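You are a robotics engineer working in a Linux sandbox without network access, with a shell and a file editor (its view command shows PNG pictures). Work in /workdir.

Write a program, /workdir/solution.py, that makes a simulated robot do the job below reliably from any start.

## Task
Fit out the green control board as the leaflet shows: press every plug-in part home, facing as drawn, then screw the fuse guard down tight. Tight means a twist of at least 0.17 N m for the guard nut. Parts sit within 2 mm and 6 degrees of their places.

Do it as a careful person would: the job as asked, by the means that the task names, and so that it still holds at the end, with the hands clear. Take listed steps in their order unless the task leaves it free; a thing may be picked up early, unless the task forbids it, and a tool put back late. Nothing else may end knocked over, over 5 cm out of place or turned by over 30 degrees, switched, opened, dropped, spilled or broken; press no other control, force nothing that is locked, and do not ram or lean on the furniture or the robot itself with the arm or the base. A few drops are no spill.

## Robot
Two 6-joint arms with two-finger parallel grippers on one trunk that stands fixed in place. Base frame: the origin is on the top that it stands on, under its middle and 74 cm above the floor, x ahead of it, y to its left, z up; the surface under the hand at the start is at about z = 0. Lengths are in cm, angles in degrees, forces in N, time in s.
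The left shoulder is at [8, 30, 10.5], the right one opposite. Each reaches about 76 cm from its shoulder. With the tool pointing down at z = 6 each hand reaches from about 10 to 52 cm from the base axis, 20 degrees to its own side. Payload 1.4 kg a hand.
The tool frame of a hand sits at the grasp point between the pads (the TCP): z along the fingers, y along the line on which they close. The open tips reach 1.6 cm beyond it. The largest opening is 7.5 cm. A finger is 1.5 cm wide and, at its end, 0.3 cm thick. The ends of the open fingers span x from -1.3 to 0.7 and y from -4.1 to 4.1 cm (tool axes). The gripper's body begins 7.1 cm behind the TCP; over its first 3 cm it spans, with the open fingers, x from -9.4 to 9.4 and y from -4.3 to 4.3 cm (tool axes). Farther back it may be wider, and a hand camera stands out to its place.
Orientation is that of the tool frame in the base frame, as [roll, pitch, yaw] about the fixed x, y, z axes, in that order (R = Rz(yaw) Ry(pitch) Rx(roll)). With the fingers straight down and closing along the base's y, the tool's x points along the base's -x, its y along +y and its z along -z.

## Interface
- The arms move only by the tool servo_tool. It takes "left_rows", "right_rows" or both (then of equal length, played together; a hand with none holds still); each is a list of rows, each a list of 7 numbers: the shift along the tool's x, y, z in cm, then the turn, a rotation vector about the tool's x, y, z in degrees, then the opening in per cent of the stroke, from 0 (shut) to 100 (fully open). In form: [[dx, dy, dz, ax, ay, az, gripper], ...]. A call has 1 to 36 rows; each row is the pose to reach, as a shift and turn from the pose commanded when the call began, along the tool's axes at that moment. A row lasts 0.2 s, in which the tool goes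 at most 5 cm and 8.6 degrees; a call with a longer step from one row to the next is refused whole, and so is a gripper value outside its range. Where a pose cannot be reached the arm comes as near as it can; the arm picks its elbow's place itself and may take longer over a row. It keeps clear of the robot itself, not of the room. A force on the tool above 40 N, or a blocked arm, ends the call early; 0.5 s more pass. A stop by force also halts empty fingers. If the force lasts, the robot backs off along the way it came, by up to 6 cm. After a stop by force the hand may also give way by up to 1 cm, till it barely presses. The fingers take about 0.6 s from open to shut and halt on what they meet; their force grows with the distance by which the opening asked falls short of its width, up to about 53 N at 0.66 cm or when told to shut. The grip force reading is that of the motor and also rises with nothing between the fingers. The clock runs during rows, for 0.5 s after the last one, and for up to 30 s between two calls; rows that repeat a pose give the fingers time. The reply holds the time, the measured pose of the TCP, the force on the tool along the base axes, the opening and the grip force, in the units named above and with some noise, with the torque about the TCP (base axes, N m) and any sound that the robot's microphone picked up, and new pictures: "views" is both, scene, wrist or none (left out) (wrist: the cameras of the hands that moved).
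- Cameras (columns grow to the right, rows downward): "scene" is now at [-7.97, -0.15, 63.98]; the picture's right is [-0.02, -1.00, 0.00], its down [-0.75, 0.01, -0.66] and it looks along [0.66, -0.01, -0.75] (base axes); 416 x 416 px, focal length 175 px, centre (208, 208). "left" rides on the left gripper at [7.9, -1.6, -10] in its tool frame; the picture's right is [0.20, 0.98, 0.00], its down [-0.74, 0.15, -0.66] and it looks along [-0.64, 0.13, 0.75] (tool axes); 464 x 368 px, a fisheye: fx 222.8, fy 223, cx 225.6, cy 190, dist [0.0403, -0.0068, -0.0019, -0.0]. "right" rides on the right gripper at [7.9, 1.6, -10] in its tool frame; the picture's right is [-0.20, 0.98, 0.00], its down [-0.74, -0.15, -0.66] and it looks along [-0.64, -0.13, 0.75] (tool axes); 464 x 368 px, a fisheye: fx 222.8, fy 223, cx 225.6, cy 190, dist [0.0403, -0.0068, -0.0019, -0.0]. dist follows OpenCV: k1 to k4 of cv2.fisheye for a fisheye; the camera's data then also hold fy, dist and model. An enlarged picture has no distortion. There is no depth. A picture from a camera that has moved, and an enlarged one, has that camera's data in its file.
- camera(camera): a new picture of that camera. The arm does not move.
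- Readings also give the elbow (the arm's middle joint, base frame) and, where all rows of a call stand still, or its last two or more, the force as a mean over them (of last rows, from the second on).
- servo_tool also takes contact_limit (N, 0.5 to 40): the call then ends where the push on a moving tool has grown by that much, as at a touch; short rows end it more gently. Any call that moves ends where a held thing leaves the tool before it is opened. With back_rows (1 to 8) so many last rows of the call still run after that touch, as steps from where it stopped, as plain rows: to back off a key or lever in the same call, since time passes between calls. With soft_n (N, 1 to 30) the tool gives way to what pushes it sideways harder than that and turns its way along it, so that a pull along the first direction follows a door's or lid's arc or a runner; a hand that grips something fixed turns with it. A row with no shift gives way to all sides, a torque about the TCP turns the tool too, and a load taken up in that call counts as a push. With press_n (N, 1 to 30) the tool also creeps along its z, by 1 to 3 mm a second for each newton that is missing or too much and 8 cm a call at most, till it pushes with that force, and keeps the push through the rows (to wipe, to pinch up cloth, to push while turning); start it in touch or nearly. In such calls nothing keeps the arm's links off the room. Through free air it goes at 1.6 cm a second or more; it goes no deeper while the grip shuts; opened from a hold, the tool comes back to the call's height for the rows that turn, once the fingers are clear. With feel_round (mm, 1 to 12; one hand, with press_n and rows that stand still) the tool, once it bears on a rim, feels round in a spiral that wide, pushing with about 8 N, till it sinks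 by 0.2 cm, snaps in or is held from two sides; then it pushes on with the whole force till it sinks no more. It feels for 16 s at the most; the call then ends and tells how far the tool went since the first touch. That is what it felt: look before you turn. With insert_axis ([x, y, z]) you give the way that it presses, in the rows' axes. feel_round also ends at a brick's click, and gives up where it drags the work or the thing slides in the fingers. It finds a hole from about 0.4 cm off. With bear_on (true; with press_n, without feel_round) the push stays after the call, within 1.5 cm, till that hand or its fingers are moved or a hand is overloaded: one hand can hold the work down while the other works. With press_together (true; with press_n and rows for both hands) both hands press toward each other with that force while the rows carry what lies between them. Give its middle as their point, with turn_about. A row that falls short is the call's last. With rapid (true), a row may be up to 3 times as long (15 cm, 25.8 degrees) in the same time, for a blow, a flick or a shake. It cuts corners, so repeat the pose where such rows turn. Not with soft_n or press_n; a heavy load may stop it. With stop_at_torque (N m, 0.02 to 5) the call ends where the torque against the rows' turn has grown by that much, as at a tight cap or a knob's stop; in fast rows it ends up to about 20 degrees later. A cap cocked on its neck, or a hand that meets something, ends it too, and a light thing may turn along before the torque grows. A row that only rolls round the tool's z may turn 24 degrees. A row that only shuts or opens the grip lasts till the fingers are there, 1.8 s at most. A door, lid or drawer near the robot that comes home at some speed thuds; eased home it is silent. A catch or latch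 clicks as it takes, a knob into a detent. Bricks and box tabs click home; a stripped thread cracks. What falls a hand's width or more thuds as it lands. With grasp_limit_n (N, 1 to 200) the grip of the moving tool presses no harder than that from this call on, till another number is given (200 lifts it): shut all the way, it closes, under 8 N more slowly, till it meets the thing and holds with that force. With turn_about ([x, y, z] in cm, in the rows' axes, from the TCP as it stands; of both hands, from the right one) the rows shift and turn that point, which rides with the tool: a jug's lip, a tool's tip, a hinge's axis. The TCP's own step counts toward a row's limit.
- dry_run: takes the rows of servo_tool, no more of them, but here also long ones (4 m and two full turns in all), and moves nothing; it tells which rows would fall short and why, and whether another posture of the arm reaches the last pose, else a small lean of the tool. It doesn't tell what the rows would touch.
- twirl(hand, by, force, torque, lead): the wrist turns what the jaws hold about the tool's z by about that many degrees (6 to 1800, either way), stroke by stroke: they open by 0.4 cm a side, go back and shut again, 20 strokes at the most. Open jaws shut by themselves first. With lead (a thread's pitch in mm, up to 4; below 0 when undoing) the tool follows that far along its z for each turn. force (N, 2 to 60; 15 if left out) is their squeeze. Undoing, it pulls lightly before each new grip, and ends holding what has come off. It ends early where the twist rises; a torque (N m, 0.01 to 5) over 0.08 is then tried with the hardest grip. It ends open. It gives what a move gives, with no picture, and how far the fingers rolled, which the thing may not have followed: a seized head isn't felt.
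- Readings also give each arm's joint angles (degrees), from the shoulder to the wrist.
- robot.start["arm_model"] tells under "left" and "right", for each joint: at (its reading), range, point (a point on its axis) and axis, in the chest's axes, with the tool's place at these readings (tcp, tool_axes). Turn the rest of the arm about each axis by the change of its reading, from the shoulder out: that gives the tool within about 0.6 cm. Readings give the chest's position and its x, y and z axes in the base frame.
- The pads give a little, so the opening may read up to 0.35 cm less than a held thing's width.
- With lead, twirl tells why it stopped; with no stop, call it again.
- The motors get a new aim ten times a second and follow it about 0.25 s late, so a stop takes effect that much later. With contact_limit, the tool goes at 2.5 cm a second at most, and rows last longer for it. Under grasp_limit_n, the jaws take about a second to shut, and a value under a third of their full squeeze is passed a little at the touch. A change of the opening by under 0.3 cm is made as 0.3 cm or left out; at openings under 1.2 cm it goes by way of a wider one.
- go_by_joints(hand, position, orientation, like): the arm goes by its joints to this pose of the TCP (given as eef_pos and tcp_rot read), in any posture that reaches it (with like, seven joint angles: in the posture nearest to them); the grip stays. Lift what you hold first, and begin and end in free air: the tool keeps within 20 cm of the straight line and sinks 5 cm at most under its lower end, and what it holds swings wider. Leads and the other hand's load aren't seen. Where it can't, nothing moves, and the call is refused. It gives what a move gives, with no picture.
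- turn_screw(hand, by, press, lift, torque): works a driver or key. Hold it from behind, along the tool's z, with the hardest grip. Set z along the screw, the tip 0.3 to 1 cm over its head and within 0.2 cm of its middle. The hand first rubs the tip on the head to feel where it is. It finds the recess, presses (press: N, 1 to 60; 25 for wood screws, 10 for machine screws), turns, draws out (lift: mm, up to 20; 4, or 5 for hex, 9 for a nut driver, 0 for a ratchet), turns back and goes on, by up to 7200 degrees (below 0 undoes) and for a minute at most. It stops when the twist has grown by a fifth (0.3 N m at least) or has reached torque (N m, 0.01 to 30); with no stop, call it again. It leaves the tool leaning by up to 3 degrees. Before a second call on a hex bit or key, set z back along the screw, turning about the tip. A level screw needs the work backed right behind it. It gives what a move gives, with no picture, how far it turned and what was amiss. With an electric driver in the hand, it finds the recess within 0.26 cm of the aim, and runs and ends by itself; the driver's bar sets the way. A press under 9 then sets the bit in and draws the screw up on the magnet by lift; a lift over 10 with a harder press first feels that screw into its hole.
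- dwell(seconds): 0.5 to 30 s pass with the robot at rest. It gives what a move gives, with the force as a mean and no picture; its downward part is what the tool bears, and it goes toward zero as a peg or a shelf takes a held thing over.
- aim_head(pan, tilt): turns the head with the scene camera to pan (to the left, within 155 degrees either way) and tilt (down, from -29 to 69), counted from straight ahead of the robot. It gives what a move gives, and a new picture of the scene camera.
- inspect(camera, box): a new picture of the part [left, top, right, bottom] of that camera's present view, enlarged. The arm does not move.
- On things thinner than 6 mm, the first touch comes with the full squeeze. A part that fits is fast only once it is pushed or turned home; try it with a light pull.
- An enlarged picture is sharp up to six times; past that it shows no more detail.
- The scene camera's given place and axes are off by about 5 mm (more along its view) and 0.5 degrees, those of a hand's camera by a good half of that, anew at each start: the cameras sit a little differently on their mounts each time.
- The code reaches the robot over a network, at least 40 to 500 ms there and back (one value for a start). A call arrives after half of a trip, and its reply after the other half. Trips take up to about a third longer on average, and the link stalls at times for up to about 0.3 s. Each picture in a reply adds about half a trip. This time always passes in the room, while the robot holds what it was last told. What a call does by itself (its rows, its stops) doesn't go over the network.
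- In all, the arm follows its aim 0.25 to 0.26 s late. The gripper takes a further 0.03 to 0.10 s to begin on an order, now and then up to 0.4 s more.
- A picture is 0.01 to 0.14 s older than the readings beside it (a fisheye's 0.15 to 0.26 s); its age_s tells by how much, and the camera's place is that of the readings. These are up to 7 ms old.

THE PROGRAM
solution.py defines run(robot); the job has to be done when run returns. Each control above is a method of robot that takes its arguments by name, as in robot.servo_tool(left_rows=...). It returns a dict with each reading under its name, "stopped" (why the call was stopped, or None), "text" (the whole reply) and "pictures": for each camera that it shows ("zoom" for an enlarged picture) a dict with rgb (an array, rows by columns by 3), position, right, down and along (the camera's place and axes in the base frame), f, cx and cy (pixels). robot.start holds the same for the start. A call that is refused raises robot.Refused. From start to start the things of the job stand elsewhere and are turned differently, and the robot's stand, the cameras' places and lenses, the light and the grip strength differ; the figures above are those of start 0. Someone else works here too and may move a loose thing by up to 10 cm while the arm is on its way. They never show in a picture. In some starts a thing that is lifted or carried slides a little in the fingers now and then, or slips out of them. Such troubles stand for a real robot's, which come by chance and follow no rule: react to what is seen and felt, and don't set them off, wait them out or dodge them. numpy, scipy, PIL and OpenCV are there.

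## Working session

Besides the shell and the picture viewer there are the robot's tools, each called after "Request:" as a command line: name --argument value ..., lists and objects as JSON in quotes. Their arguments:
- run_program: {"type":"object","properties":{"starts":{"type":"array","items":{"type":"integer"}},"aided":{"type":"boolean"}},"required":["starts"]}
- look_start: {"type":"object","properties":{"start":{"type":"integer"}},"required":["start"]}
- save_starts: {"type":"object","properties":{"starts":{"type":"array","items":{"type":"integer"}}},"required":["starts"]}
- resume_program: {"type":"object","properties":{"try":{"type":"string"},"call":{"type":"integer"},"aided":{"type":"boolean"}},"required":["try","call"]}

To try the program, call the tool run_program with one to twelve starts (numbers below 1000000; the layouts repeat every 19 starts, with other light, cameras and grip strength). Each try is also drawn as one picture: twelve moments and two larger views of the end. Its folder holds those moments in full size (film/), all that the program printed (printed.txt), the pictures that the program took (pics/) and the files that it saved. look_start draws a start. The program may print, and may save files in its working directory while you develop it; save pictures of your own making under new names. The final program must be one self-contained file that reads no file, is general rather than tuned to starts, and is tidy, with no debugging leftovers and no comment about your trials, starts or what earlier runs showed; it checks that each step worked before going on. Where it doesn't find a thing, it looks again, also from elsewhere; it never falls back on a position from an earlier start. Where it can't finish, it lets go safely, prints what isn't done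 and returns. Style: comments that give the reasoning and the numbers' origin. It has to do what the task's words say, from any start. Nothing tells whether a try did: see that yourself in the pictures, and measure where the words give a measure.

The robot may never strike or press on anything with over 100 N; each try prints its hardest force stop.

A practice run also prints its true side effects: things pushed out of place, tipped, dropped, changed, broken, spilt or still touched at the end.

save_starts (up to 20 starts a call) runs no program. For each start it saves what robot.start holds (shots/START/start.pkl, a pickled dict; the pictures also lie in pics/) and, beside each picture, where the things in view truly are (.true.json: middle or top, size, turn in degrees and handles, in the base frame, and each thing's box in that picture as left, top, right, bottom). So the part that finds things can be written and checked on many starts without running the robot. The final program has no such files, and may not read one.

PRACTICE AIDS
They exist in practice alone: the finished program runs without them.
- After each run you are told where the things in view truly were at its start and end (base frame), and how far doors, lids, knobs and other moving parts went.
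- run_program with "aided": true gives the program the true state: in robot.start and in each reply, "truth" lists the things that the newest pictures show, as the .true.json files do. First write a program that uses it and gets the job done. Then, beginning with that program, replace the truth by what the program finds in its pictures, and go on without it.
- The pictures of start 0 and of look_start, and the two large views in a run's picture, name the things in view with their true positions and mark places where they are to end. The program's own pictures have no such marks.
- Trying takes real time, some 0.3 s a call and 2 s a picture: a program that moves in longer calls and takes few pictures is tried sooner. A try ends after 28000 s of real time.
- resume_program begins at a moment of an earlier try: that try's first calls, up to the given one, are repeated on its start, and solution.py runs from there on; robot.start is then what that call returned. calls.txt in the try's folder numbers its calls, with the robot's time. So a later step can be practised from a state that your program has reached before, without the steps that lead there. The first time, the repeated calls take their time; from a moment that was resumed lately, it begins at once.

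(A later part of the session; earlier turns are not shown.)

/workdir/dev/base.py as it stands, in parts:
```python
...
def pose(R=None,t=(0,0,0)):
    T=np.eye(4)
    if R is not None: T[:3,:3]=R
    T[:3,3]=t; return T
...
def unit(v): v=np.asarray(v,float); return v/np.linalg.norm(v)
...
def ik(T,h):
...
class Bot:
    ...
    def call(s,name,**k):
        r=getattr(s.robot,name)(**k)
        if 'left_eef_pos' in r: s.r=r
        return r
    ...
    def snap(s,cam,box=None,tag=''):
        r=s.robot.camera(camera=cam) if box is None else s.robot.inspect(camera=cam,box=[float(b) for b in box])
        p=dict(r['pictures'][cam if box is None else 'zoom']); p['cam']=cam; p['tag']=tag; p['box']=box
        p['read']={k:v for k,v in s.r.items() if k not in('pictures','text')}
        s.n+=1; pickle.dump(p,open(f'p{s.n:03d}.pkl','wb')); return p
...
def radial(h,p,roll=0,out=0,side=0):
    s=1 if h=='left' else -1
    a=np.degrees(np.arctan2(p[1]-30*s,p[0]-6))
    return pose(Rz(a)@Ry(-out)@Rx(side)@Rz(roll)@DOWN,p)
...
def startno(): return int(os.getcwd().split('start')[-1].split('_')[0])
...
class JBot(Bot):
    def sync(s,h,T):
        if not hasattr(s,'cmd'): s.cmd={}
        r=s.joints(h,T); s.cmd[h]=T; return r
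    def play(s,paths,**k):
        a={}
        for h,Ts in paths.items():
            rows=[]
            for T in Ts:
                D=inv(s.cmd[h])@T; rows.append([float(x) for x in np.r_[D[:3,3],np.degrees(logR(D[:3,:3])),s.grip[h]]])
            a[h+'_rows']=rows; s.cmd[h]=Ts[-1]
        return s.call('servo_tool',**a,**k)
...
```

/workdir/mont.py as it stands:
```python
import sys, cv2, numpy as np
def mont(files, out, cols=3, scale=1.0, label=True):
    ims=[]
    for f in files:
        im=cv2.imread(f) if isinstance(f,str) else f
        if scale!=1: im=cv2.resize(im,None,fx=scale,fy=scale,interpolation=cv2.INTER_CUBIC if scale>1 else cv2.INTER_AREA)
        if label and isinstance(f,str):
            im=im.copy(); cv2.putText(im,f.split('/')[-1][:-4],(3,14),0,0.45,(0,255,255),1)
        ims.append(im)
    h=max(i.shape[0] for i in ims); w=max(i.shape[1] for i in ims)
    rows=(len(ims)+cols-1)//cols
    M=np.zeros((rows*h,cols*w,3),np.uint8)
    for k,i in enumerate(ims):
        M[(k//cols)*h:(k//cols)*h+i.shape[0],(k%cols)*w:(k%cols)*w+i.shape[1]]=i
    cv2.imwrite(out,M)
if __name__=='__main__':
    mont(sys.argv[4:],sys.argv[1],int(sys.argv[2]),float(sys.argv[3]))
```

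View /workdir/start0/pics/000_scene.png

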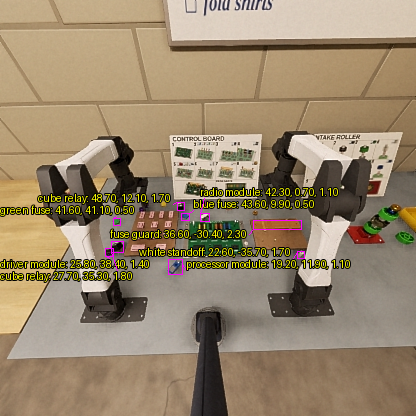

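View /workdir/tmp/a.png

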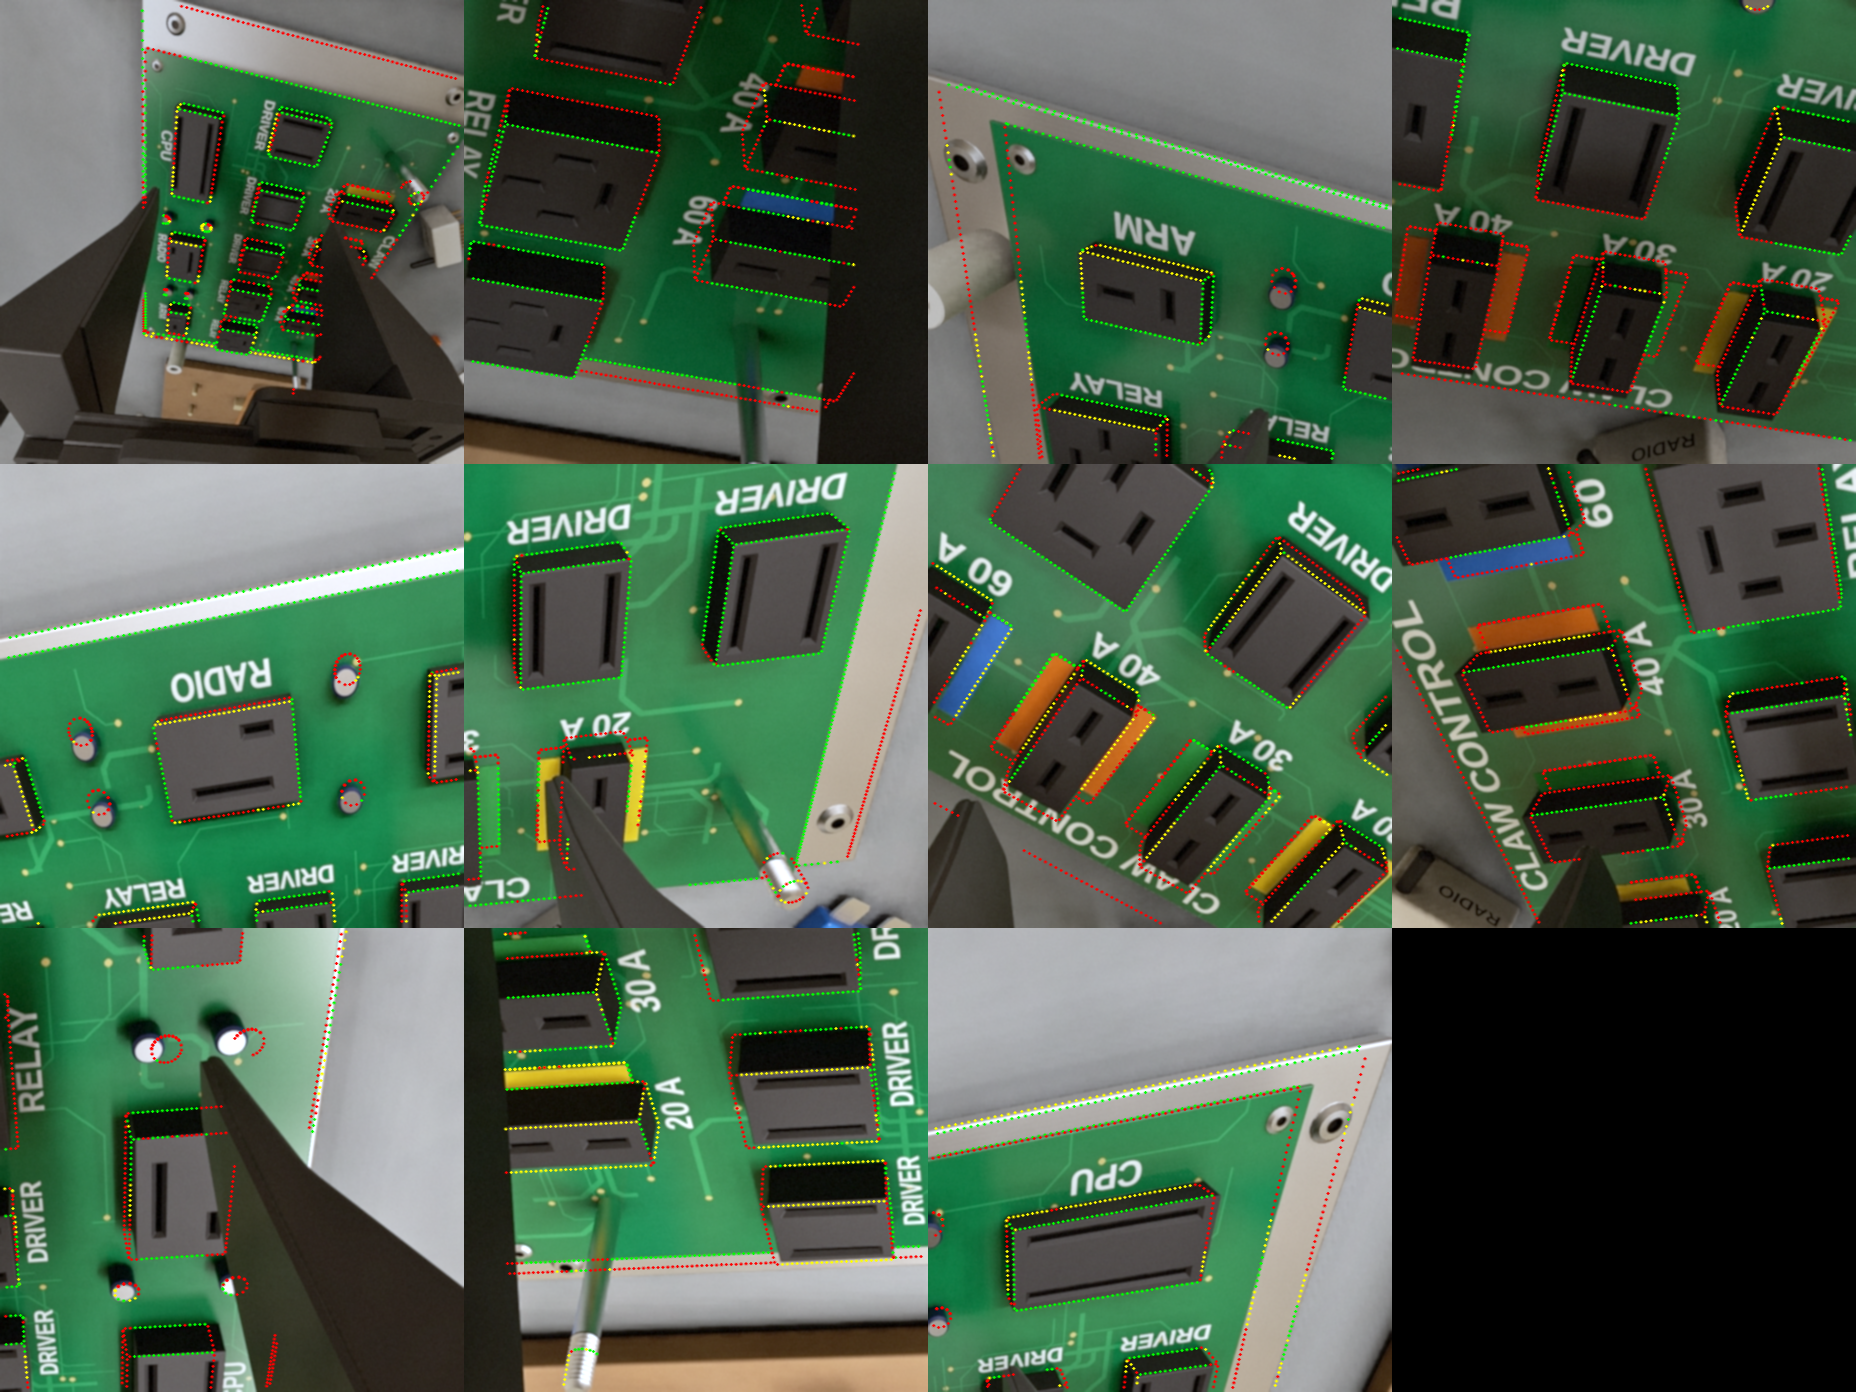

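```bash
cd /workdir; cat shots/0/pics/*scene.true.json | python3 -c "
import json,sys
d=json.load(sys.stdin)
print(type(d))
for t in (d if isinstance(d,list) else d.get('things',d)): print(t)
" | cut -c1-260; ls runs; ls tmp
```

```text
<class 'dict'>
{'name': 'white standoff', 'centre': [26.8, -15.4, 2.3], 'size': [1.3, 1.3, 3.4], 'yaw': -126.0, 'tilt': 0, 'foot_top_z': [0.6, 4.0]}
{'name': 'white standoff', 'centre': [22.6, -35.7, 1.7], 'size': [1.3, 1.3, 3.4], 'yaw': 45.0, 'tilt': 0, 'foot_top_z': [0.0, 3.4], 'box': [297, 251, 304, 258]}
{'name': 'fuse guard', 'centre': [36.6, -30.4, 2.3], 'size': [20.0, 4.2, 0.4], 'yaw': -90.0, 'tilt': 0, 'foot_top_z': [2.1, 2.5], 'box': [253, 220, 301, 229]}
{'name': 'yellow fuse', 'centre': [51.9, 21.3, 0.5], 'size': [0.9, 2.9, 2.9], 'yaw': 101.0, 'tilt': 90, 'foot_top_z': [0.0, 0.9]}
{'name': 'green fuse', 'centre': [41.6, 41.1, 0.5], 'size': [0.9, 2.9, 2.9], 'yaw': 111.0, 'tilt': 90, 'foot_top_z': [0.0, 0.9], 'box': [113, 218, 120, 225]}
{'name': 'orange fuse', 'centre': [48.4, -11.3, 0.5], 'size': [0.9, 2.9, 2.9], 'yaw': -171.0, 'tilt': 90, 'foot_top_z': [0.0, 0.9]}
{'name': 'blue fuse', 'centre': [43.6, 9.9, 0.5], 'size': [0.9, 2.9, 2.9], 'yaw': 146.0, 'tilt': 90, 'foot_top_z': [0.0, 0.9], 'box': [181, 213, 189, 220]}
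{'name': 'driver module', 'centre': [48.0, 30.3, 1.3], 'size': [2.0, 2.6, 2.7], 'yaw': -1.0, 'tilt': 61, 'foot_top_z': [-0.2, 2.9]}
{'name': 'driver module', 'centre': [25.8, 38.4, 1.4], 'size': [2.0, 2.6, 2.7], 'yaw': -159.0, 'tilt': 180, 'foot_top_z': [0.0, 2.7], 'box': [105, 248, 113, 256]}
{'name': 'driver module', 'centre': [50.7, 29.2, 1.4], 'size': [2.0, 2.6, 2.7], 'yaw': -169.0, 'tilt': 180, 'foot_top_z': [0.0, 2.7]}
{'name': 'cube relay', 'centre': [27.7, 35.3, 1.8], 'size': [2.8, 2.8, 3.3], 'yaw': 89.0, 'tilt': 34, 'foot_top_z': [-0.7, 4.3], 'box': [111, 241, 123, 252]}
{'name': 'cube relay', 'centre': [48.7, 12.1, 1.7], 'size': [2.8, 2.8, 3.3], 'yaw': 96.0, 'tilt': 0, 'foot_top_z': [0.0, 3.3], 'box': [177, 202, 184, 210]}
{'name': 'processor module', 'centre': [19.2, 11.9, 1.1], 'size': [5.7, 2.2, 2.2], 'yaw': 144.0, 'tilt': 0, 'foot_top_z': [0.0, 2.2], 'box': [168, 259, 182, 274]}
{'name': 'radio module', 'centre': [42.3, 0.7, 1.1], 'size': [3.4, 2.2, 3.8], 'yaw': -52.0, 'tilt': 90, 'foot_top_z': [0.0, 2.2], 'box': [200, 213, 209, 221]}
{'name': 'arming plug', 'centre': [51.0, -1.1, 0.7], 'size': [2.6, 1.4, 3.5], 'yaw': 114.0, 'tilt': 90, 'foot_top_z': [0.0, 1.4]}
{'name': 'guard nut', 'centre': [44.3, -23.0, 0.8], 'size': [2.3, 2.3, 1.5], 'yaw': -16.0, 'tilt': 0, 'foot_top_z': [0.0, 1.5]}
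002_start1
003_start0
004_start1
004_start2
004_start3
004_start4
004_start5
004_start6
005_start0
006_start0
006_start1
006_start12
006_start19
007_start0
007_start19
007_start38
007_start57
a.png
b.png
boardviews.pkl
```

```bash
cd /workdir; cat > solution.py <<'E'
import sys; sys.path.insert(0,'/workdir/dev')
from base import *
def frame(z,x,p):
    z=unit(z); x=unit(np.array(x,float)-z*(z@np.array(x,float))); return pose(np.array([x,np.cross(z,x),z]).T,p)
def run(robot):
    b=JBot(robot); k=startno(); L=open('log.txt','w')
    def log(tag,r):
        print(tag,{a:v for a,v in r.items() if a not in('pictures','text','truth') and 'chest' not in a and 'elbow' not in a and 'head' not in a},file=L,flush=True)
    def up(h):
        T=b.T(h)@pose(None,(0,0,-8)); b.sync(h,radial(h,[36,30 if h=='left' else -30,20],out=30))
    up('left'); up('right')
    if k in(0,19):
        P=np.array([36,0,22.])
        if k==0: A=frame([0,-1,0],[0,0,-1],P); B=frame([0,1,0],[-1,0,0],P)
        else: A=frame([1,-1,0],[-1,-1,0],P); B=frame([1,1,0],[0,0,-1],P)
        print(ik(A,'left'),ik(B,'right'),file=L)
        b.grip={'left':40,'right':30}
        log('A',b.sync('left',A)); log('B',b.sync('right',B@pose(None,(0,0,-8))))
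        log('g',b.play({'left':[A]*3,'right':[b.cmd['right']]*3}))
        print(robot.dry_run(right_rows=[[0,0,z,0,0,0,30] for z in range(1,16)])['text'],file=L)
        b.snap('right',[110,20,350,260]); b.snap('left',[110,20,350,260])
        for z in(-5,-3,-2,-1,0,.7):
            log('z%s'%z,b.play({'right':[B@pose(None,(0,0,z))]*3}))
            if z in(-3,0): b.snap('right',[110,20,350,260]); b.snap('left',[110,20,350,260])
        b.snap('scene',[130,110,290,270])
        b.grip={'left':100,'right':30}
        log('open',b.play({'left':[A]*4}))
        log('back',b.play({'right':[B@pose(None,(0,0,z)) for z in(-2,-5,-8)]}))
    else:
        h='right'; A=radial(h,[30,-46,7]) if k==38 else radial(h,[48,-42,6])
        b.grip[h]=0
        log('A',b.sync(h,A)); log('shut',b.play({h:[A]*4}))
        row=lambda z,x=0:[x,0,z,0,0,0,0]
        for lim in(3,8):
            log('touch%d'%lim,b.call('servo_tool',right_rows=[row(z) for z in range(1,9)],contact_limit=lim)); print(b.r['text'],file=L)
            log('still',b.call('servo_tool',right_rows=[row(0)]*4))
            log('up3',b.call('servo_tool',right_rows=[row(-3)]*4))
            log('sync',b.sync(h,A))
        log('press',b.call('servo_tool',right_rows=[row(0)]*15,press_n=10)); print(b.r['text'],file=L)
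        log('still',b.call('servo_tool',right_rows=[row(0)]*4))
        log('press',b.call('servo_tool',right_rows=[row(0)]*10,press_n=25)); print(b.r['text'],file=L)
        log('still',b.call('servo_tool',right_rows=[row(0)]*4))
        log('feel',b.call('servo_tool',right_rows=[row(0)]*2,press_n=20,feel_round=3)); print(b.r['text'],file=L)
        log('up3',b.call('servo_tool',right_rows=[row(-3)]*4))
        log('sync',b.sync(h,A))
        for d in(.1,.2,.5,1,2): log('sync%s'%d,b.sync(h,A@pose(None,(d,0,0))))
        # plain push: stiffness
        for z in np.arange(4,10,.7):
            r=b.play({h:[A@pose(None,(0,0,z))]*3}); log('push%.1f'%z,r)
            if r['stopped']: break
        b.call('servo_tool',right_rows=[row(-4)]*2)
E
```

```text
(no output)
```

Request:
run_program --starts '[0,19,38,57]'

```text
start 0: the program ran to its end; ended at 23 s after 21 calls; force stops 0; side effects: none; picture: runs/008_start0/film.png
truly, at the start (base frame, cm): white standoff middle [26.8, -15.4, 2.3], turned -126.0 degrees; white standoff middle [22.6, -35.7, 1.7], turned 45.0 degrees; fuse guard middle [36.6, -30.4, 2.3], turned -90.0 degrees; yellow fuse middle [51.9, 21.3, 0.5], turned 101.0 degrees; green fuse middle [41.6, 41.1, 0.5], turned 111.0 degrees; orange fuse middle [48.4, -11.3, 0.5], turned -171.0 degrees; blue fuse middle [43.6, 9.9, 0.5], turned 146.0 degrees; driver module middle [48.0, 30.3, 1.3], turned -1.0 degrees; driver module middle [25.8, 38.4, 1.4], turned -159.0 degrees; driver module middle [50.7, 29.2, 1.4], turned -169.0 degrees; cube relay middle [27.7, 35.3, 1.8], turned 89.0 degrees; cube relay middle [48.7, 12.1, 1.7], turned 96.0 degrees; processor module middle [19.2, 11.9, 1.1], turned 144.0 degrees;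 radio module middle [42.3, 0.7, 1.1], turned -52.0 degrees; arming plug middle [51.0, -1.1, 0.7], turned 114.0 degrees; guard nut middle [44.3, -23.0, 0.8], turned -16.0 degrees
truly, at the end (base frame, cm): white standoff middle [26.8, -15.4, 2.3], turned -126.0 degrees; fuse guard middle [36.6, -30.4, 2.3], turned -90.0 degrees; yellow fuse middle [51.9, 21.3, 0.5], turned 101.0 degrees; green fuse middle [41.6, 41.1, 0.5], turned 111.0 degrees; orange fuse middle [48.4, -11.3, 0.5], turned -171.0 degrees; blue fuse middle [43.6, 9.9, 0.5], turned 146.0 degrees; driver module middle [48.0, 30.3, 1.3], turned -1.0 degrees; driver module middle [25.8, 38.4, 1.4], turned -159.0 degrees; driver module middle [50.7, 29.2, 1.4], turned -169.0 degrees; cube relay middle [27.7, 35.3, 1.8], turned 89.0 degrees; cube relay middle [48.7, 12.1, 1.7], turned 96.0 degrees; processor module middle [19.2, 11.9, 1.1], turned 144.0 degrees; radio module middle [42.3, 0.7, 1.1], turned -52.0 degrees; arming plug middle [51.0, -1.1, 0.7], turned 114.0 degrees; guard nut middle [44.3, -23.0, 0.8], turned -16.0 degrees; control board leaflet middle [64.4, -5.2, 13.3], turned -91.0 degrees
solution.py:18: UserWarning: Gimbal lock detected. Setting third angle to zero since it is not possible to uniquely determine all angles.
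  log('A',b.sync('left',A)); log('B',b.sync('right',B@pose(None,(0,0,-8))))

start 19: the program ran to its end; ended at 18 s after 21 calls; force stops 0; side effects: none; picture: runs/008_start19/film.png
truly, at the start (base frame, cm): white standoff middle [26.8, -15.4, 2.3], turned -126.0 degrees; white standoff middle [22.6, -35.7, 1.7], turned 45.0 degrees; fuse guard middle [36.6, -30.4, 2.3], turned -90.0 degrees; yellow fuse middle [51.9, 21.3, 0.5], turned 101.0 degrees; green fuse middle [41.6, 41.1, 0.5], turned 111.0 degrees; orange fuse middle [48.4, -11.3, 0.5], turned -171.0 degrees; blue fuse middle [43.6, 9.9, 0.5], turned 146.0 degrees; driver module middle [48.0, 30.3, 1.3], turned -1.0 degrees; driver module middle [25.8, 38.4, 1.4], turned -159.0 degrees; driver module middle [50.7, 29.2, 1.4], turned -169.0 degrees; cube relay middle [27.7, 35.3, 1.8], turned 89.0 degrees; cube relay middle [48.7, 12.1, 1.7], turned 96.0 degrees; processor module middle [19.2, 11.9, 1.1], turned 144.0 degrees; radio module middle [42.3, 0.7, 1.1], turned -52.0 degrees; arming plug middle [51.0, -1.1, 0.7], turned 114.0 degrees; guard nut middle [44.3, -23.0, 0.8], turned -16.0 degrees
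truly, at the end (base frame, cm): white standoff middle [26.8, -15.4, 2.3], turned -126.0 degrees; yellow fuse middle [51.9, 21.3, 0.5], turned 101.0 degrees; green fuse middle [41.6, 41.1, 0.5], turned 111.0 degrees; orange fuse middle [48.4, -11.3, 0.5], turned -171.0 degrees; blue fuse middle [43.6, 9.9, 0.5], turned 146.0 degrees; driver module middle [48.0, 30.3, 1.3], turned -1.0 degrees; driver module middle [25.8, 38.4, 1.4], turned -159.0 degrees; driver module middle [50.7, 29.2, 1.4], turned -169.0 degrees; cube relay middle [27.7, 35.3, 1.8], turned 89.0 degrees; cube relay middle [48.7, 12.1, 1.7], turned 96.0 degrees; processor module middle [19.2, 11.9, 1.1], turned 144.0 degrees; radio module middle [42.3, 0.7, 1.1], turned -52.0 degrees; arming plug middle [51.0, -1.1, 0.7], turned 114.0 degrees; module board middle [35.5, 22.6, 1.1], turned -90.0 degrees; control board leaflet middle [64.4, -5.2, 13.3], turned -91.0 degrees; guard board middle [33.0, -30.4, 1.2], turned -90.0 degrees
solution.py:18: UserWarning: Gimbal lock detected. Setting third angle to zero since it is not possible to uniquely determine all angles.
  log('A',b.sync('left',A)); log('B',b.sync('right',B@pose(None,(0,0,-8))))

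start 38: the program ran to its end; ended at 68 s after 34 calls; force stops 0; side effects: none; picture: runs/008_start38/film.png
truly, at the start (base frame, cm): white standoff middle [26.8, -15.4, 2.3], turned -126.0 degrees; white standoff middle [22.6, -35.7, 1.7], turned 45.0 degrees; fuse guard middle [36.6, -30.4, 2.3], turned -90.0 degrees; yellow fuse middle [51.9, 21.3, 0.5], turned 101.0 degrees; green fuse middle [41.6, 41.1, 0.5], turned 111.0 degrees; orange fuse middle [48.4, -11.3, 0.5], turned -171.0 degrees; blue fuse middle [43.6, 9.9, 0.5], turned 146.0 degrees; driver module middle [48.0, 30.3, 1.3], turned -1.0 degrees; driver module middle [25.8, 38.4, 1.4], turned -159.0 degrees; driver module middle [50.7, 29.2, 1.4], turned -169.0 degrees; cube relay middle [27.7, 35.3, 1.8], turned 89.0 degrees; cube relay middle [48.7, 12.1, 1.7], turned 96.0 degrees; processor module middle [19.2, 11.9, 1.1], turned 144.0 degrees; radio module middle [42.3, 0.7, 1.1], turned -52.0 degrees; arming plug middle [51.0, -1.1, 0.7], turned 114.0 degrees; guard nut middle [44.3, -23.0, 0.8], turned -16.0 degrees
truly, at the end (base frame, cm): white standoff middle [22.6, -35.7, 1.7], turned 45.0 degrees; fuse guard middle [36.6, -30.4, 2.3], turned -90.0 degrees; yellow fuse middle [51.9, 21.3, 0.5], turned 101.0 degrees; green fuse middle [41.6, 41.1, 0.5], turned 111.0 degrees; orange fuse middle [48.4, -11.3, 0.5], turned -171.0 degrees; blue fuse middle [43.6, 9.9, 0.5], turned 146.0 degrees; driver module middle [48.0, 30.3, 1.3], turned -1.0 degrees; driver module middle [25.8, 38.4, 1.4], turned -159.0 degrees; driver module middle [50.7, 29.2, 1.4], turned -169.0 degrees; cube relay middle [27.7, 35.3, 1.8], turned 89.0 degrees; cube relay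 middle [48.7, 12.1, 1.7], turned 96.0 degrees; processor module middle [19.2, 11.9, 1.1], turned 144.0 degrees; radio module middle [42.3, 0.7, 1.1], turned -52.0 degrees; arming plug middle [51.0, -1.1, 0.7], turned 114.0 degrees; guard nut middle [21.4, -40.7, 0.8], turned 24.0 degrees; guard board middle [33.0, -30.4, 1.2], turned -90.0 degrees

start 57: the program ran to its end; ended at 65 s after 34 calls; force stops 0; side effects: none; picture: runs/008_start57/film.png
truly, at the start (base frame, cm): white standoff middle [26.8, -15.4, 2.3], turned -126.0 degrees; white standoff middle [22.6, -35.7, 1.7], turned 45.0 degrees; fuse guard middle [36.6, -30.4, 2.3], turned -90.0 degrees; yellow fuse middle [51.9, 21.3, 0.5], turned 101.0 degrees; green fuse middle [41.6, 41.1, 0.5], turned 111.0 degrees; orange fuse middle [48.4, -11.3, 0.5], turned -171.0 degrees; blue fuse middle [43.6, 9.9, 0.5], turned 146.0 degrees; driver module middle [48.0, 30.3, 1.3], turned -1.0 degrees; driver module middle [25.8, 38.4, 1.4], turned -159.0 degrees; driver module middle [50.7, 29.2, 1.4], turned -169.0 degrees; cube relay middle [27.7, 35.3, 1.8], turned 89.0 degrees; cube relay middle [48.7, 12.1, 1.7], turned 96.0 degrees; processor module middle [19.2, 11.9, 1.1], turned 144.0 degrees; radio module middle [42.3, 0.7, 1.1], turned -52.0 degrees; arming plug middle [51.0, -1.1, 0.7], turned 114.0 degrees; guard nut middle [44.3, -23.0, 0.8], turned -16.0 degrees
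truly, at the end (base frame, cm): white standoff middle [22.6, -35.7, 1.7], turned 45.0 degrees; fuse guard middle [36.6, -30.4, 2.3], turned -90.0 degrees; yellow fuse middle [51.9, 21.3, 0.5], turned 101.0 degrees; green fuse middle [41.6, 41.1, 0.5], turned 111.0 degrees; orange fuse middle [48.4, -11.3, 0.5], turned -171.0 degrees; blue fuse middle [43.6, 9.9, 0.5], turned 146.0 degrees; driver module middle [48.0, 30.3, 1.3], turned -1.0 degrees; driver module middle [25.8, 38.4, 1.4], turned -159.0 degrees; driver module middle [50.7, 29.2, 1.4], turned -169.0 degrees; cube relay middle [27.7, 35.3, 1.8], turned 89.0 degrees; cube relay middle [48.7, 12.1, 1.7], turned 96.0 degrees; processor module middle [19.2, 11.9, 1.1], turned 144.0 degrees; radio module middle [42.3, 0.7, 1.1], turned -52.0 degrees; arming plug middle [51.0, -1.1, 0.7], turned 114.0 degrees; guard board middle [33.0, -30.4, 1.2], turned -90.0 degrees; module board middle [35.5, 22.6, 1.1], turned -90.0 degrees
```

```bash
cd /workdir; cat > dev/showlog.py <<'E'
import sys,ast,re
for f in sys.argv[1:]:
    print('==',f)
    for l in open(f):
        m=re.match(r'(\S+) (\{.*\})$',l.strip())
        if not m: print(l.strip()[:250]); continue
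        d=eval(m.group(2).replace('array',''))
        std={'clock','stopped'}
        out=[m.group(1),d['clock']]
        for h in (['left','right'] if 'start0' in f or 'start19' in f else ['right']):
            out+=[d[h+'_eef_pos'],d.get(h+'_mean force',d[h+'_wrist_force']),d[h+'_gripper_width']]
        ex={k:v for k,v in d.items() if not k.startswith(('left_','right_')) and k!='clock' and v is not None}
        print(*out,str(ex)[:260] if ex else '')
E
python3 dev/showlog.py runs/008_start{0,19,38}/log.txt
python3 - <<'E'
import pickle,glob,sys
sys.path.insert(0,'/workdir')
from mont import mont
import cv2
ims=[cv2.resize(pickle.load(open(f,'rb'))['rgb'][:,:,::-1],(464,464)) for k in (0,19) for f in sorted(glob.glob(f'/workdir/runs/008_start{k}/p*.pkl'))[2:]]
mont(ims,'/workdir/tmp/a.png',5,0.8)
E
```

```text
== runs/008_start0/log.txt
[-24.08464331   1.08150178 113.51024171 -24.5917435  -65.91535669
0.        ] [ 21.29710899  14.39220397 109.52191223 -33.9141162   68.70289101
90.        ]
A 4.3 [36.62, 0.18, 22.09] [0.1, -0.8, 1.7] 7.5 [35.67, -29.6, 20.5] [-0.2, -1.1, -0.6] 7.5 
B 5.9 [36.21, 0.02, 23.0] [-0.9, 0.1, 0.9] 7.5 [37.1, -7.9, 22.17] [-0.6, -0.5, 0.4] 7.5 
g 7.7 [36.16, 0.0, 22.99] [0.43, 0.02, 0.76] 2.94 [36.32, -8.05, 22.72] [0.22, 0.14, 0.6] 2.28 {"left joints allow a turn about the tool's z of": [110.0, -110.0], "right joints allow a turn about the tool's z of": [30.0, -210.0]}
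every row is in reach
z-5 10.2 [36.15, 0.01, 22.94] [0.19, -0.12, 0.93] 2.94 [35.32, -5.24, 22.42] [-2.2, -0.41, 0.16] 2.28 {"right joints allow a turn about the tool's z of": [30.0, -200.0]}
z-3 11.7 [36.14, 0.01, 22.92] [-0.06, 0.05, 0.66] 2.94 [35.33, -3.35, 22.35] [-2.08, -1.35, 0.17] 2.28 {"right joints allow a turn about the tool's z of": [30.0, -200.0]}
z-2 13.9 [36.13, 0.01, 22.89] [0.4, 0.14, 1.12] 2.94 [35.44, -2.4, 22.29] [-1.81, -1.04, -0.2] 2.28 {"right joints allow a turn about the tool's z of": [20.0, -200.0]}
z-1 15.3 [36.12, 0.03, 22.9] [0.11, 0.1, 1.1] 2.94 [35.42, -1.46, 22.27] [-1.56, -1.28, 0.35] 2.28 {"right joints allow a turn about the tool's z of": [20.0, -200.0]}
z0 16.7 [36.26, 0.16, 22.89] [0.4, 2.46, 1.34] 2.94 [35.65, -0.94, 22.23] [-2.16, -4.55, -0.38] 2.28 {"right joints allow a turn about the tool's z of": [20.0, -200.0]}
z0.7 18.9 [36.47, 0.47, 22.73] [0.14, 4.56, 1.38] 2.94 [35.85, -0.6, 22.13] [-2.41, -6.08, 0.7] 2.28 {"right joints allow a turn about the tool's z of": [20.0, -200.0]}
open 21.2 [36.27, 0.26, 22.72] [-0.42, 0.87, 0.69] 7.45 [35.35, 0.22, 22.06] [-2.06, -1.47, -0.04] 2.28 {"left joints allow a turn about the tool's z of": [110.0, -110.0]}
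back 22.6 [36.26, 0.25, 22.71] [-0.9, 0.5, -0.1] 7.45 [37.05, -7.95, 21.37] [2.5, 0.5, -0.7] 2.28 {"right joints allow a turn about the tool's z of": [30.0, -210.0]}
== runs/008_start19/log.txt
[-35.33512047  -8.1976902  133.65560764 -35.45791744  -9.66487953
-90.        ] [ 4.50000000e+01 -1.52073410e+01  1.27521250e+02 -2.23139087e+01
5.77975565e-15  0.00000000e+00]
A 3.7 [36.42, 0.18, 20.93] [0.2, -0.6, 0.6] 7.49 [35.72, -29.59, 20.45] [0.0, 1.5, 1.3] 7.49 
B 5.1 [36.41, 0.11, 22.56] [0.0, 0.0, 0.6] 7.49 [30.11, -5.55, 20.44] [0.4, 0.6, 2.2] 7.49 
g 6.8 [36.37, 0.1, 22.59] [-0.2, -0.07, 1.12] 3.0 [30.39, -5.44, 21.8] [1.17, 0.82, 0.8] 2.32 {"left joints allow a turn about the tool's z of": [200.0, -20.0], "right joints allow a turn about the tool's z of": [110.0, -110.0]}
every row is in reach
z-5 8.3 [36.36, 0.1, 22.56] [0.07, 0.11, 1.36] 3.0 [31.98, -3.84, 20.36] [-0.81, -1.27, -0.57] 2.32 {"right joints allow a turn about the tool's z of": [110.0, -110.0]}
z-3 9.4 [36.36, 0.1, 22.54] [-0.18, -0.01, 1.38] 3.0 [33.34, -2.45, 20.61] [-1.22, -1.06, -1.05] 2.32 {"right joints allow a turn about the tool's z of": [110.0, -110.0]}
z-2 10.8 [36.34, 0.1, 22.53] [0.0, 0.44, 1.57] 3.0 [34.02, -1.77, 20.72] [-1.63, -1.12, -0.67] 2.32 {"right joints allow a turn about the tool's z of": [110.0, -110.0]}
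z-1 11.9 [36.33, 0.1, 22.51] [-0.03, 0.41, 1.22] 3.0 [34.69, -1.1, 20.71] [-1.41, -1.05, -0.5] 2.32 {"right joints allow a turn about the tool's z of": [110.0, -110.0]}
z0 13.2 [36.33, 0.1, 22.49] [0.04, 0.22, 1.37] 3.0 [35.36, -0.42, 20.8] [-1.71, -1.14, -0.42] 2.32 {"right joints allow a turn about the tool's z of": [110.0, -110.0]}
z0.7 14.5 [36.3, 0.09, 22.46] [0.0, -0.06, 1.36] 3.0 [35.94, 0.13, 20.84] [-1.48, -1.11, -0.22] 2.32 {"right joints allow a turn about the tool's z of": [110.0, -110.0]}
open 16.2 [36.29, 0.13, 22.44] [0.14, -0.17, 1.32] 7.49 [35.95, 0.14, 20.88] [-1.53, -0.92, -0.37] 2.32 {"left joints allow a turn about the tool's z of": [200.0, -20.0]}
back 17.6 [36.25, 0.08, 22.42] [-0.2, 0.8, 1.0] 7.49 [30.58, -5.23, 23.08] [1.2, 1.2, 1.6] 2.32 {"right joints allow a turn about the tool's z of": [110.0, -110.0]}
== runs/008_start38/log.txt
A 3.9 [30.61, -46.4, 7.37] [-0.5, 0.2, -0.4] 7.5 
shut 5.9 [30.54, -46.39, 7.37] [0.33, -0.29, 0.32] 0.0 {"right joints allow a turn about the tool's z of": [120.0, -120.0]}
touch3 9.6 [29.96, -46.07, 1.7] [0.1, 0.9, 1.3] 0.0 {'stopped': "stopped in row 8 (right hand): the force on the tool changed by as much as was asked; the commanded pose now lies on the row's line, as far along as the tool got", "right joints allow a turn about the tool's z of": [120.0, -120.0], 'stopped in row
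clock: 9.6
left_eef_pos: [35.62, 29.65, 20.4]
left_tcp_rot: [-179.3, 29.6, -179.4]
left_wrist_force: [0.0, -0.3, 0.6]
left_moment: [-0.01, 0.0, 0.04]
left_gripper_width: 7.5
left_finger_force: 0.1
left_joint angles: [0.4, -10.2, 0.0, 97.9, 62.7, 89.8, 0.9]
left_elbow: [3.31, 30.01, 36.51]
right_eef_pos: [29.96, -46.07, 1.7]
right_tcp_rot: [180.0, 0.5, 145.6]
right_wrist_force: [0.1, 0.9, 1.3]
right_moment: [-0.04, -0.01, -0.03]
right_gripper_width: 0.0
right_finger_force: 36.0
right_joint angles: [-33.9, 17.3, 0.0, 109.7, 52.5, 90.0, 0.5]
right_elbow: [14.2, -35.49, 35.68]
right joints allow a turn about the tool's z of: [120.0, -120.0]
chest position: [-0.01, 0.0, 10.49]
chest axes: [[1.0, 0.0, 0.0], [0.0, 1.0, 0.0], [0.0, 0.0, 1.0]]
head pan, tilt: [-2.5, 54.5]
stopped in row 8 (right hand): the force on the tool changed by as much as was asked; the commanded pose now lies on the row's line, as far along as the tool got
still 11.1 [29.96, -46.07, 1.71] [-1.01, 0.53, 0.64] 0.0 {"right joints allow a turn about the tool's z of": [120.0, -120.0]}
up3 12.6 [29.74, -45.87, 3.72] [0.0, -0.16, -1.1] 0.0 {"right joints allow a turn about the tool's z of": [120.0, -120.0]}
sync 13.6 [30.12, -46.09, 5.79] [-0.4, -0.4, -1.1] 0.0 
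touch8 17.5 [29.95, -46.08, 1.66] [0.5, 0.7, 4.8] 0.0 {'stopped': "stopped in row 8 (right hand): the force on the tool changed by as much as was asked; the commanded pose now lies on the row's line, as far along as the tool got", "right joints allow a turn about the tool's z of": [120.0, -120.0], 'stopped in row
clock: 17.5
left_eef_pos: [35.63, 29.6, 20.41]
left_tcp_rot: [-179.3, 29.6, -179.5]
left_wrist_force: [-0.6, -0.7, 0.0]
left_moment: [-0.01, 0.02, -0.02]
left_gripper_width: 7.5
left_finger_force: 0.0
left_joint angles: [0.5, -10.2, 0.0, 97.9, 62.7, 89.8, 0.9]
left_elbow: [3.31, 30.01, 36.51]
right_eef_pos: [29.95, -46.08, 1.66]
right_tcp_rot: [180.0, 0.4, 145.6]
right_wrist_force: [0.5, 0.7, 4.8]
right_moment: [-0.01, 0.02, -0.01]
right_gripper_width: 0.0
right_finger_force: 35.8
right_joint angles: [-33.9, 17.4, 0.0, 109.6, 52.6, 90.0, 0.5]
right_elbow: [14.2, -35.5, 35.69]
right joints allow a turn about the tool's z of: [120.0, -120.0]
chest position: [-0.01, 0.0, 10.49]
chest axes: [[1.0, 0.0, 0.0001], [0.0, 1.0, -0.0001], [-0.0001, 0.0001, 1.0]]
head pan, tilt: [-2.5, 54.5]
stopped in row 8 (right hand): the force on the tool changed by as much as was asked; the commanded pose now lies on the row's line, as far along as the tool got
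still 19.1 [29.95, -46.04, 1.67] [-0.58, -0.13, 1.48] 0.0 {"right joints allow a turn about the tool's z of": [120.0, -120.0]}
up3 20.6 [29.84, -45.96, 3.51] [0.21, -0.38, -1.26] 0.0 {"right joints allow a turn about the tool's z of": [120.0, -120.0]}
sync 21.6 [30.21, -46.12, 5.86] [0.5, 0.0, -0.8] 0.0 
press 25.3 [30.03, -46.09, 1.66] [0.58, -0.34, 0.48] 0.0 {"right joints allow a turn about the tool's z of": [120.0, -120.0]}
clock: 25.3
left_eef_pos: [35.63, 29.6, 20.4]
left_tcp_rot: [-179.3, 29.6, -179.5]
left_wrist_force: [0.6, 0.7, -0.2]
left_mean force: [0.09, 0.17, 0.02]
left_moment: [-0.03, 0.0, -0.01]
left_gripper_width: 7.5
left_finger_force: 0.1
left_joint angles: [0.5, -10.2, 0.0, 97.9, 62.7, 89.8, 0.9]
left_elbow: [3.31, 30.01, 36.51]
right_eef_pos: [30.03, -46.09, 1.66]
right_tcp_rot: [180.0, 0.6, 145.7]
right_wrist_force: [1.1, 0.2, 2.9]
right_mean force: [0.58, -0.34, 0.48]
right_moment: [0.06, 0.03, -0.01]
right_gripper_width: 0.0
right_finger_force: 35.8
right_joint angles: [-33.9, 17.4, 0.0, 109.6, 52.4, 90.0, 0.4]
right_elbow: [14.2, -35.5, 35.7]
right joints allow a turn about the tool's z of: [120.0, -120.0]
chest position: [-0.01, 0.0, 10.49]
chest axes: [[1.0, 0.0, 0.0], [0.0, 1.0, 0.0], [0.0, 0.0, 1.0]]
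head pan, tilt: [-2.5, 54.5]
still 26.8 [30.03, -46.1, 1.65] [0.43, -0.58, 4.65] 0.0 {"right joints allow a turn about the tool's z of": [120.0, -120.0]}
press 29.6 [29.98, -46.07, 1.49] [0.89, -0.64, 19.4] 0.0 {"right joints allow a turn about the tool's z of": [120.0, -120.0]}
clock: 29.6
left_eef_pos: [35.63, 29.6, 20.4]
left_tcp_rot: [-179.3, 29.6, -179.5]
left_wrist_force: [-1.1, 0.2, -0.6]
left_mean force: [0.01, 0.08, -0.14]
left_moment: [-0.01, 0.0, -0.02]
left_gripper_width: 7.5
left_finger_force: 0.1
left_joint angles: [0.5, -10.2, 0.0, 97.9, 62.7, 89.8, 0.9]
left_elbow: [3.31, 30.01, 36.51]
right_eef_pos: [29.98, -46.07, 1.49]
right_tcp_rot: [180.0, 0.5, 145.7]
right_wrist_force: [1.1, -1.0, 24.9]
right_mean force: [0.89, -0.64, 19.4]
right_moment: [0.09, 0.13, -0.04]
right_gripper_width: 0.0
right_finger_force: 35.8
right_joint angles: [-33.9, 17.5, 0.0, 109.9, 52.1, 90.0, 0.4]
right_elbow: [14.31, -35.59, 35.69]
right joints allow a turn about the tool's z of: [120.0, -120.0]
chest position: [-0.01, 0.0, 10.49]
chest axes: [[1.0, 0.0, 0.0003], [0.0, 1.0, -0.0004], [-0.0003, 0.0004, 1.0]]
head pan, tilt: [-2.5, 54.5]
still 31.1 [29.98, -46.07, 1.49] [0.6, -1.49, 25.52] 0.0 {"right joints allow a turn about the tool's z of": [120.0, -120.0]}
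feel 48.0 [29.96, -46.23, 1.64] [0.91, -0.05, 9.73] 0.0 {"right joints allow a turn about the tool's z of": [120.0, -120.0], 'the right tool went since the first touch': [-0.01, 0.0, 0.0]}
clock: 48.0
left_eef_pos: [35.63, 29.6, 20.4]
left_tcp_rot: [-179.3, 29.6, -179.4]
left_wrist_force: [-0.2, -0.8, -0.8]
left_mean force: [0.03, 0.09, 0.04]
left_moment: [-0.04, 0.0, -0.03]
left_gripper_width: 7.5
left_finger_force: 0.1
left_joint angles: [0.5, -10.2, 0.0, 97.9, 62.7, 89.9, 0.9]
left_elbow: [3.31, 30.01, 36.51]
right_eef_pos: [29.96, -46.23, 1.64]
right_tcp_rot: [179.7, 0.8, 145.9]
right_wrist_force: [-1.2, 2.0, 6.7]
right_mean force: [0.91, -0.05, 9.73]
right_moment: [0.01, 0.04, 0.04]
right_gripper_width: 0.0
right_finger_force: 35.8
right_joint angles: [-34.3, 17.2, 0.0, 109.8, 52.1, 89.7, -0.2]
right_elbow: [14.09, -35.49, 35.69]
right joints allow a turn about the tool's z of: [120.0, -120.0]
the right tool went since the first touch: [-0.01, 0.0, 0.0]
chest position: [-0.01, 0.0, 10.49]
chest axes: [[1.0, 0.0, 0.0001], [0.0, 1.0, -0.0001], [-0.0001, 0.0001, 1.0]]
head pan, tilt: [-2.5, 54.5]
up3 49.5 [29.89, -46.14, 2.89] [-0.55, 0.22, -1.03] 0.0 {"right joints allow a turn about the tool's z of": [120.0, -120.0]}
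sync 50.5 [30.29, -46.2, 5.86] [-0.1, -0.8, -0.1] 0.0 
sync0.1 51.4 [29.92, -45.94, 5.98] [1.1, -1.0, -1.6] 0.0 
sync0.2 52.3 [29.92, -45.94, 6.0] [0.9, -0.8, -1.5] 0.0 
sync0.5 53.2 [30.02, -45.98, 6.27] [1.0, -1.1, 0.5] 0.0 
sync1 54.2 [29.73, -45.83, 6.54] [1.6, -2.0, 0.3] 0.0 
sync2 55.1 [28.8, -45.19, 6.66] [1.1, -0.6, 0.1] 0.0 
push4.0 56.5 [29.88, -45.95, 3.76] [-0.08, -0.68, 0.83] 0.0 {"right joints allow a turn about the tool's z of": [120.0, -120.0]}
push4.7 57.8 [30.08, -46.1, 3.25] [-0.06, 0.31, 1.02] 0.0 {"right joints allow a turn about the tool's z of": [120.0, -120.0]}
push5.4 59.1 [30.05, -46.06, 2.48] [-0.07, 0.12, 0.79] 0.0 {"right joints allow a turn about the tool's z of": [120.0, -120.0]}
push6.1 60.4 [30.12, -46.12, 1.79] [-0.38, -0.2, 1.02] 0.0 {"right joints allow a turn about the tool's z of": [120.0, -120.0]}
push6.8 61.8 [30.13, -46.14, 1.62] [0.13, -0.12, 6.05] 0.0 {"right joints allow a turn about the tool's z of": [120.0, -120.0]}
push7.5 63.1 [30.13, -46.15, 1.59] [0.58, -0.89, 11.09] 0.0 {"right joints allow a turn about the tool's z of": [120.0, -120.0]}
push8.2 64.4 [30.09, -46.15, 1.58] [1.21, -0.8, 17.47] 0.0 {"right joints allow a turn about the tool's z of": [120.0, -120.0]}
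push8.9 65.7 [30.1, -46.14, 1.54] [0.58, -0.9, 21.55] 0.0 {"right joints allow a turn about the tool's z of": [120.0, -120.0]}
push9.6 67.1 [30.03, -46.09, 1.44] [0.48, -0.56, 26.54] 0.0 {"right joints allow a turn about the tool's z of": [120.0, -120.0]}
```

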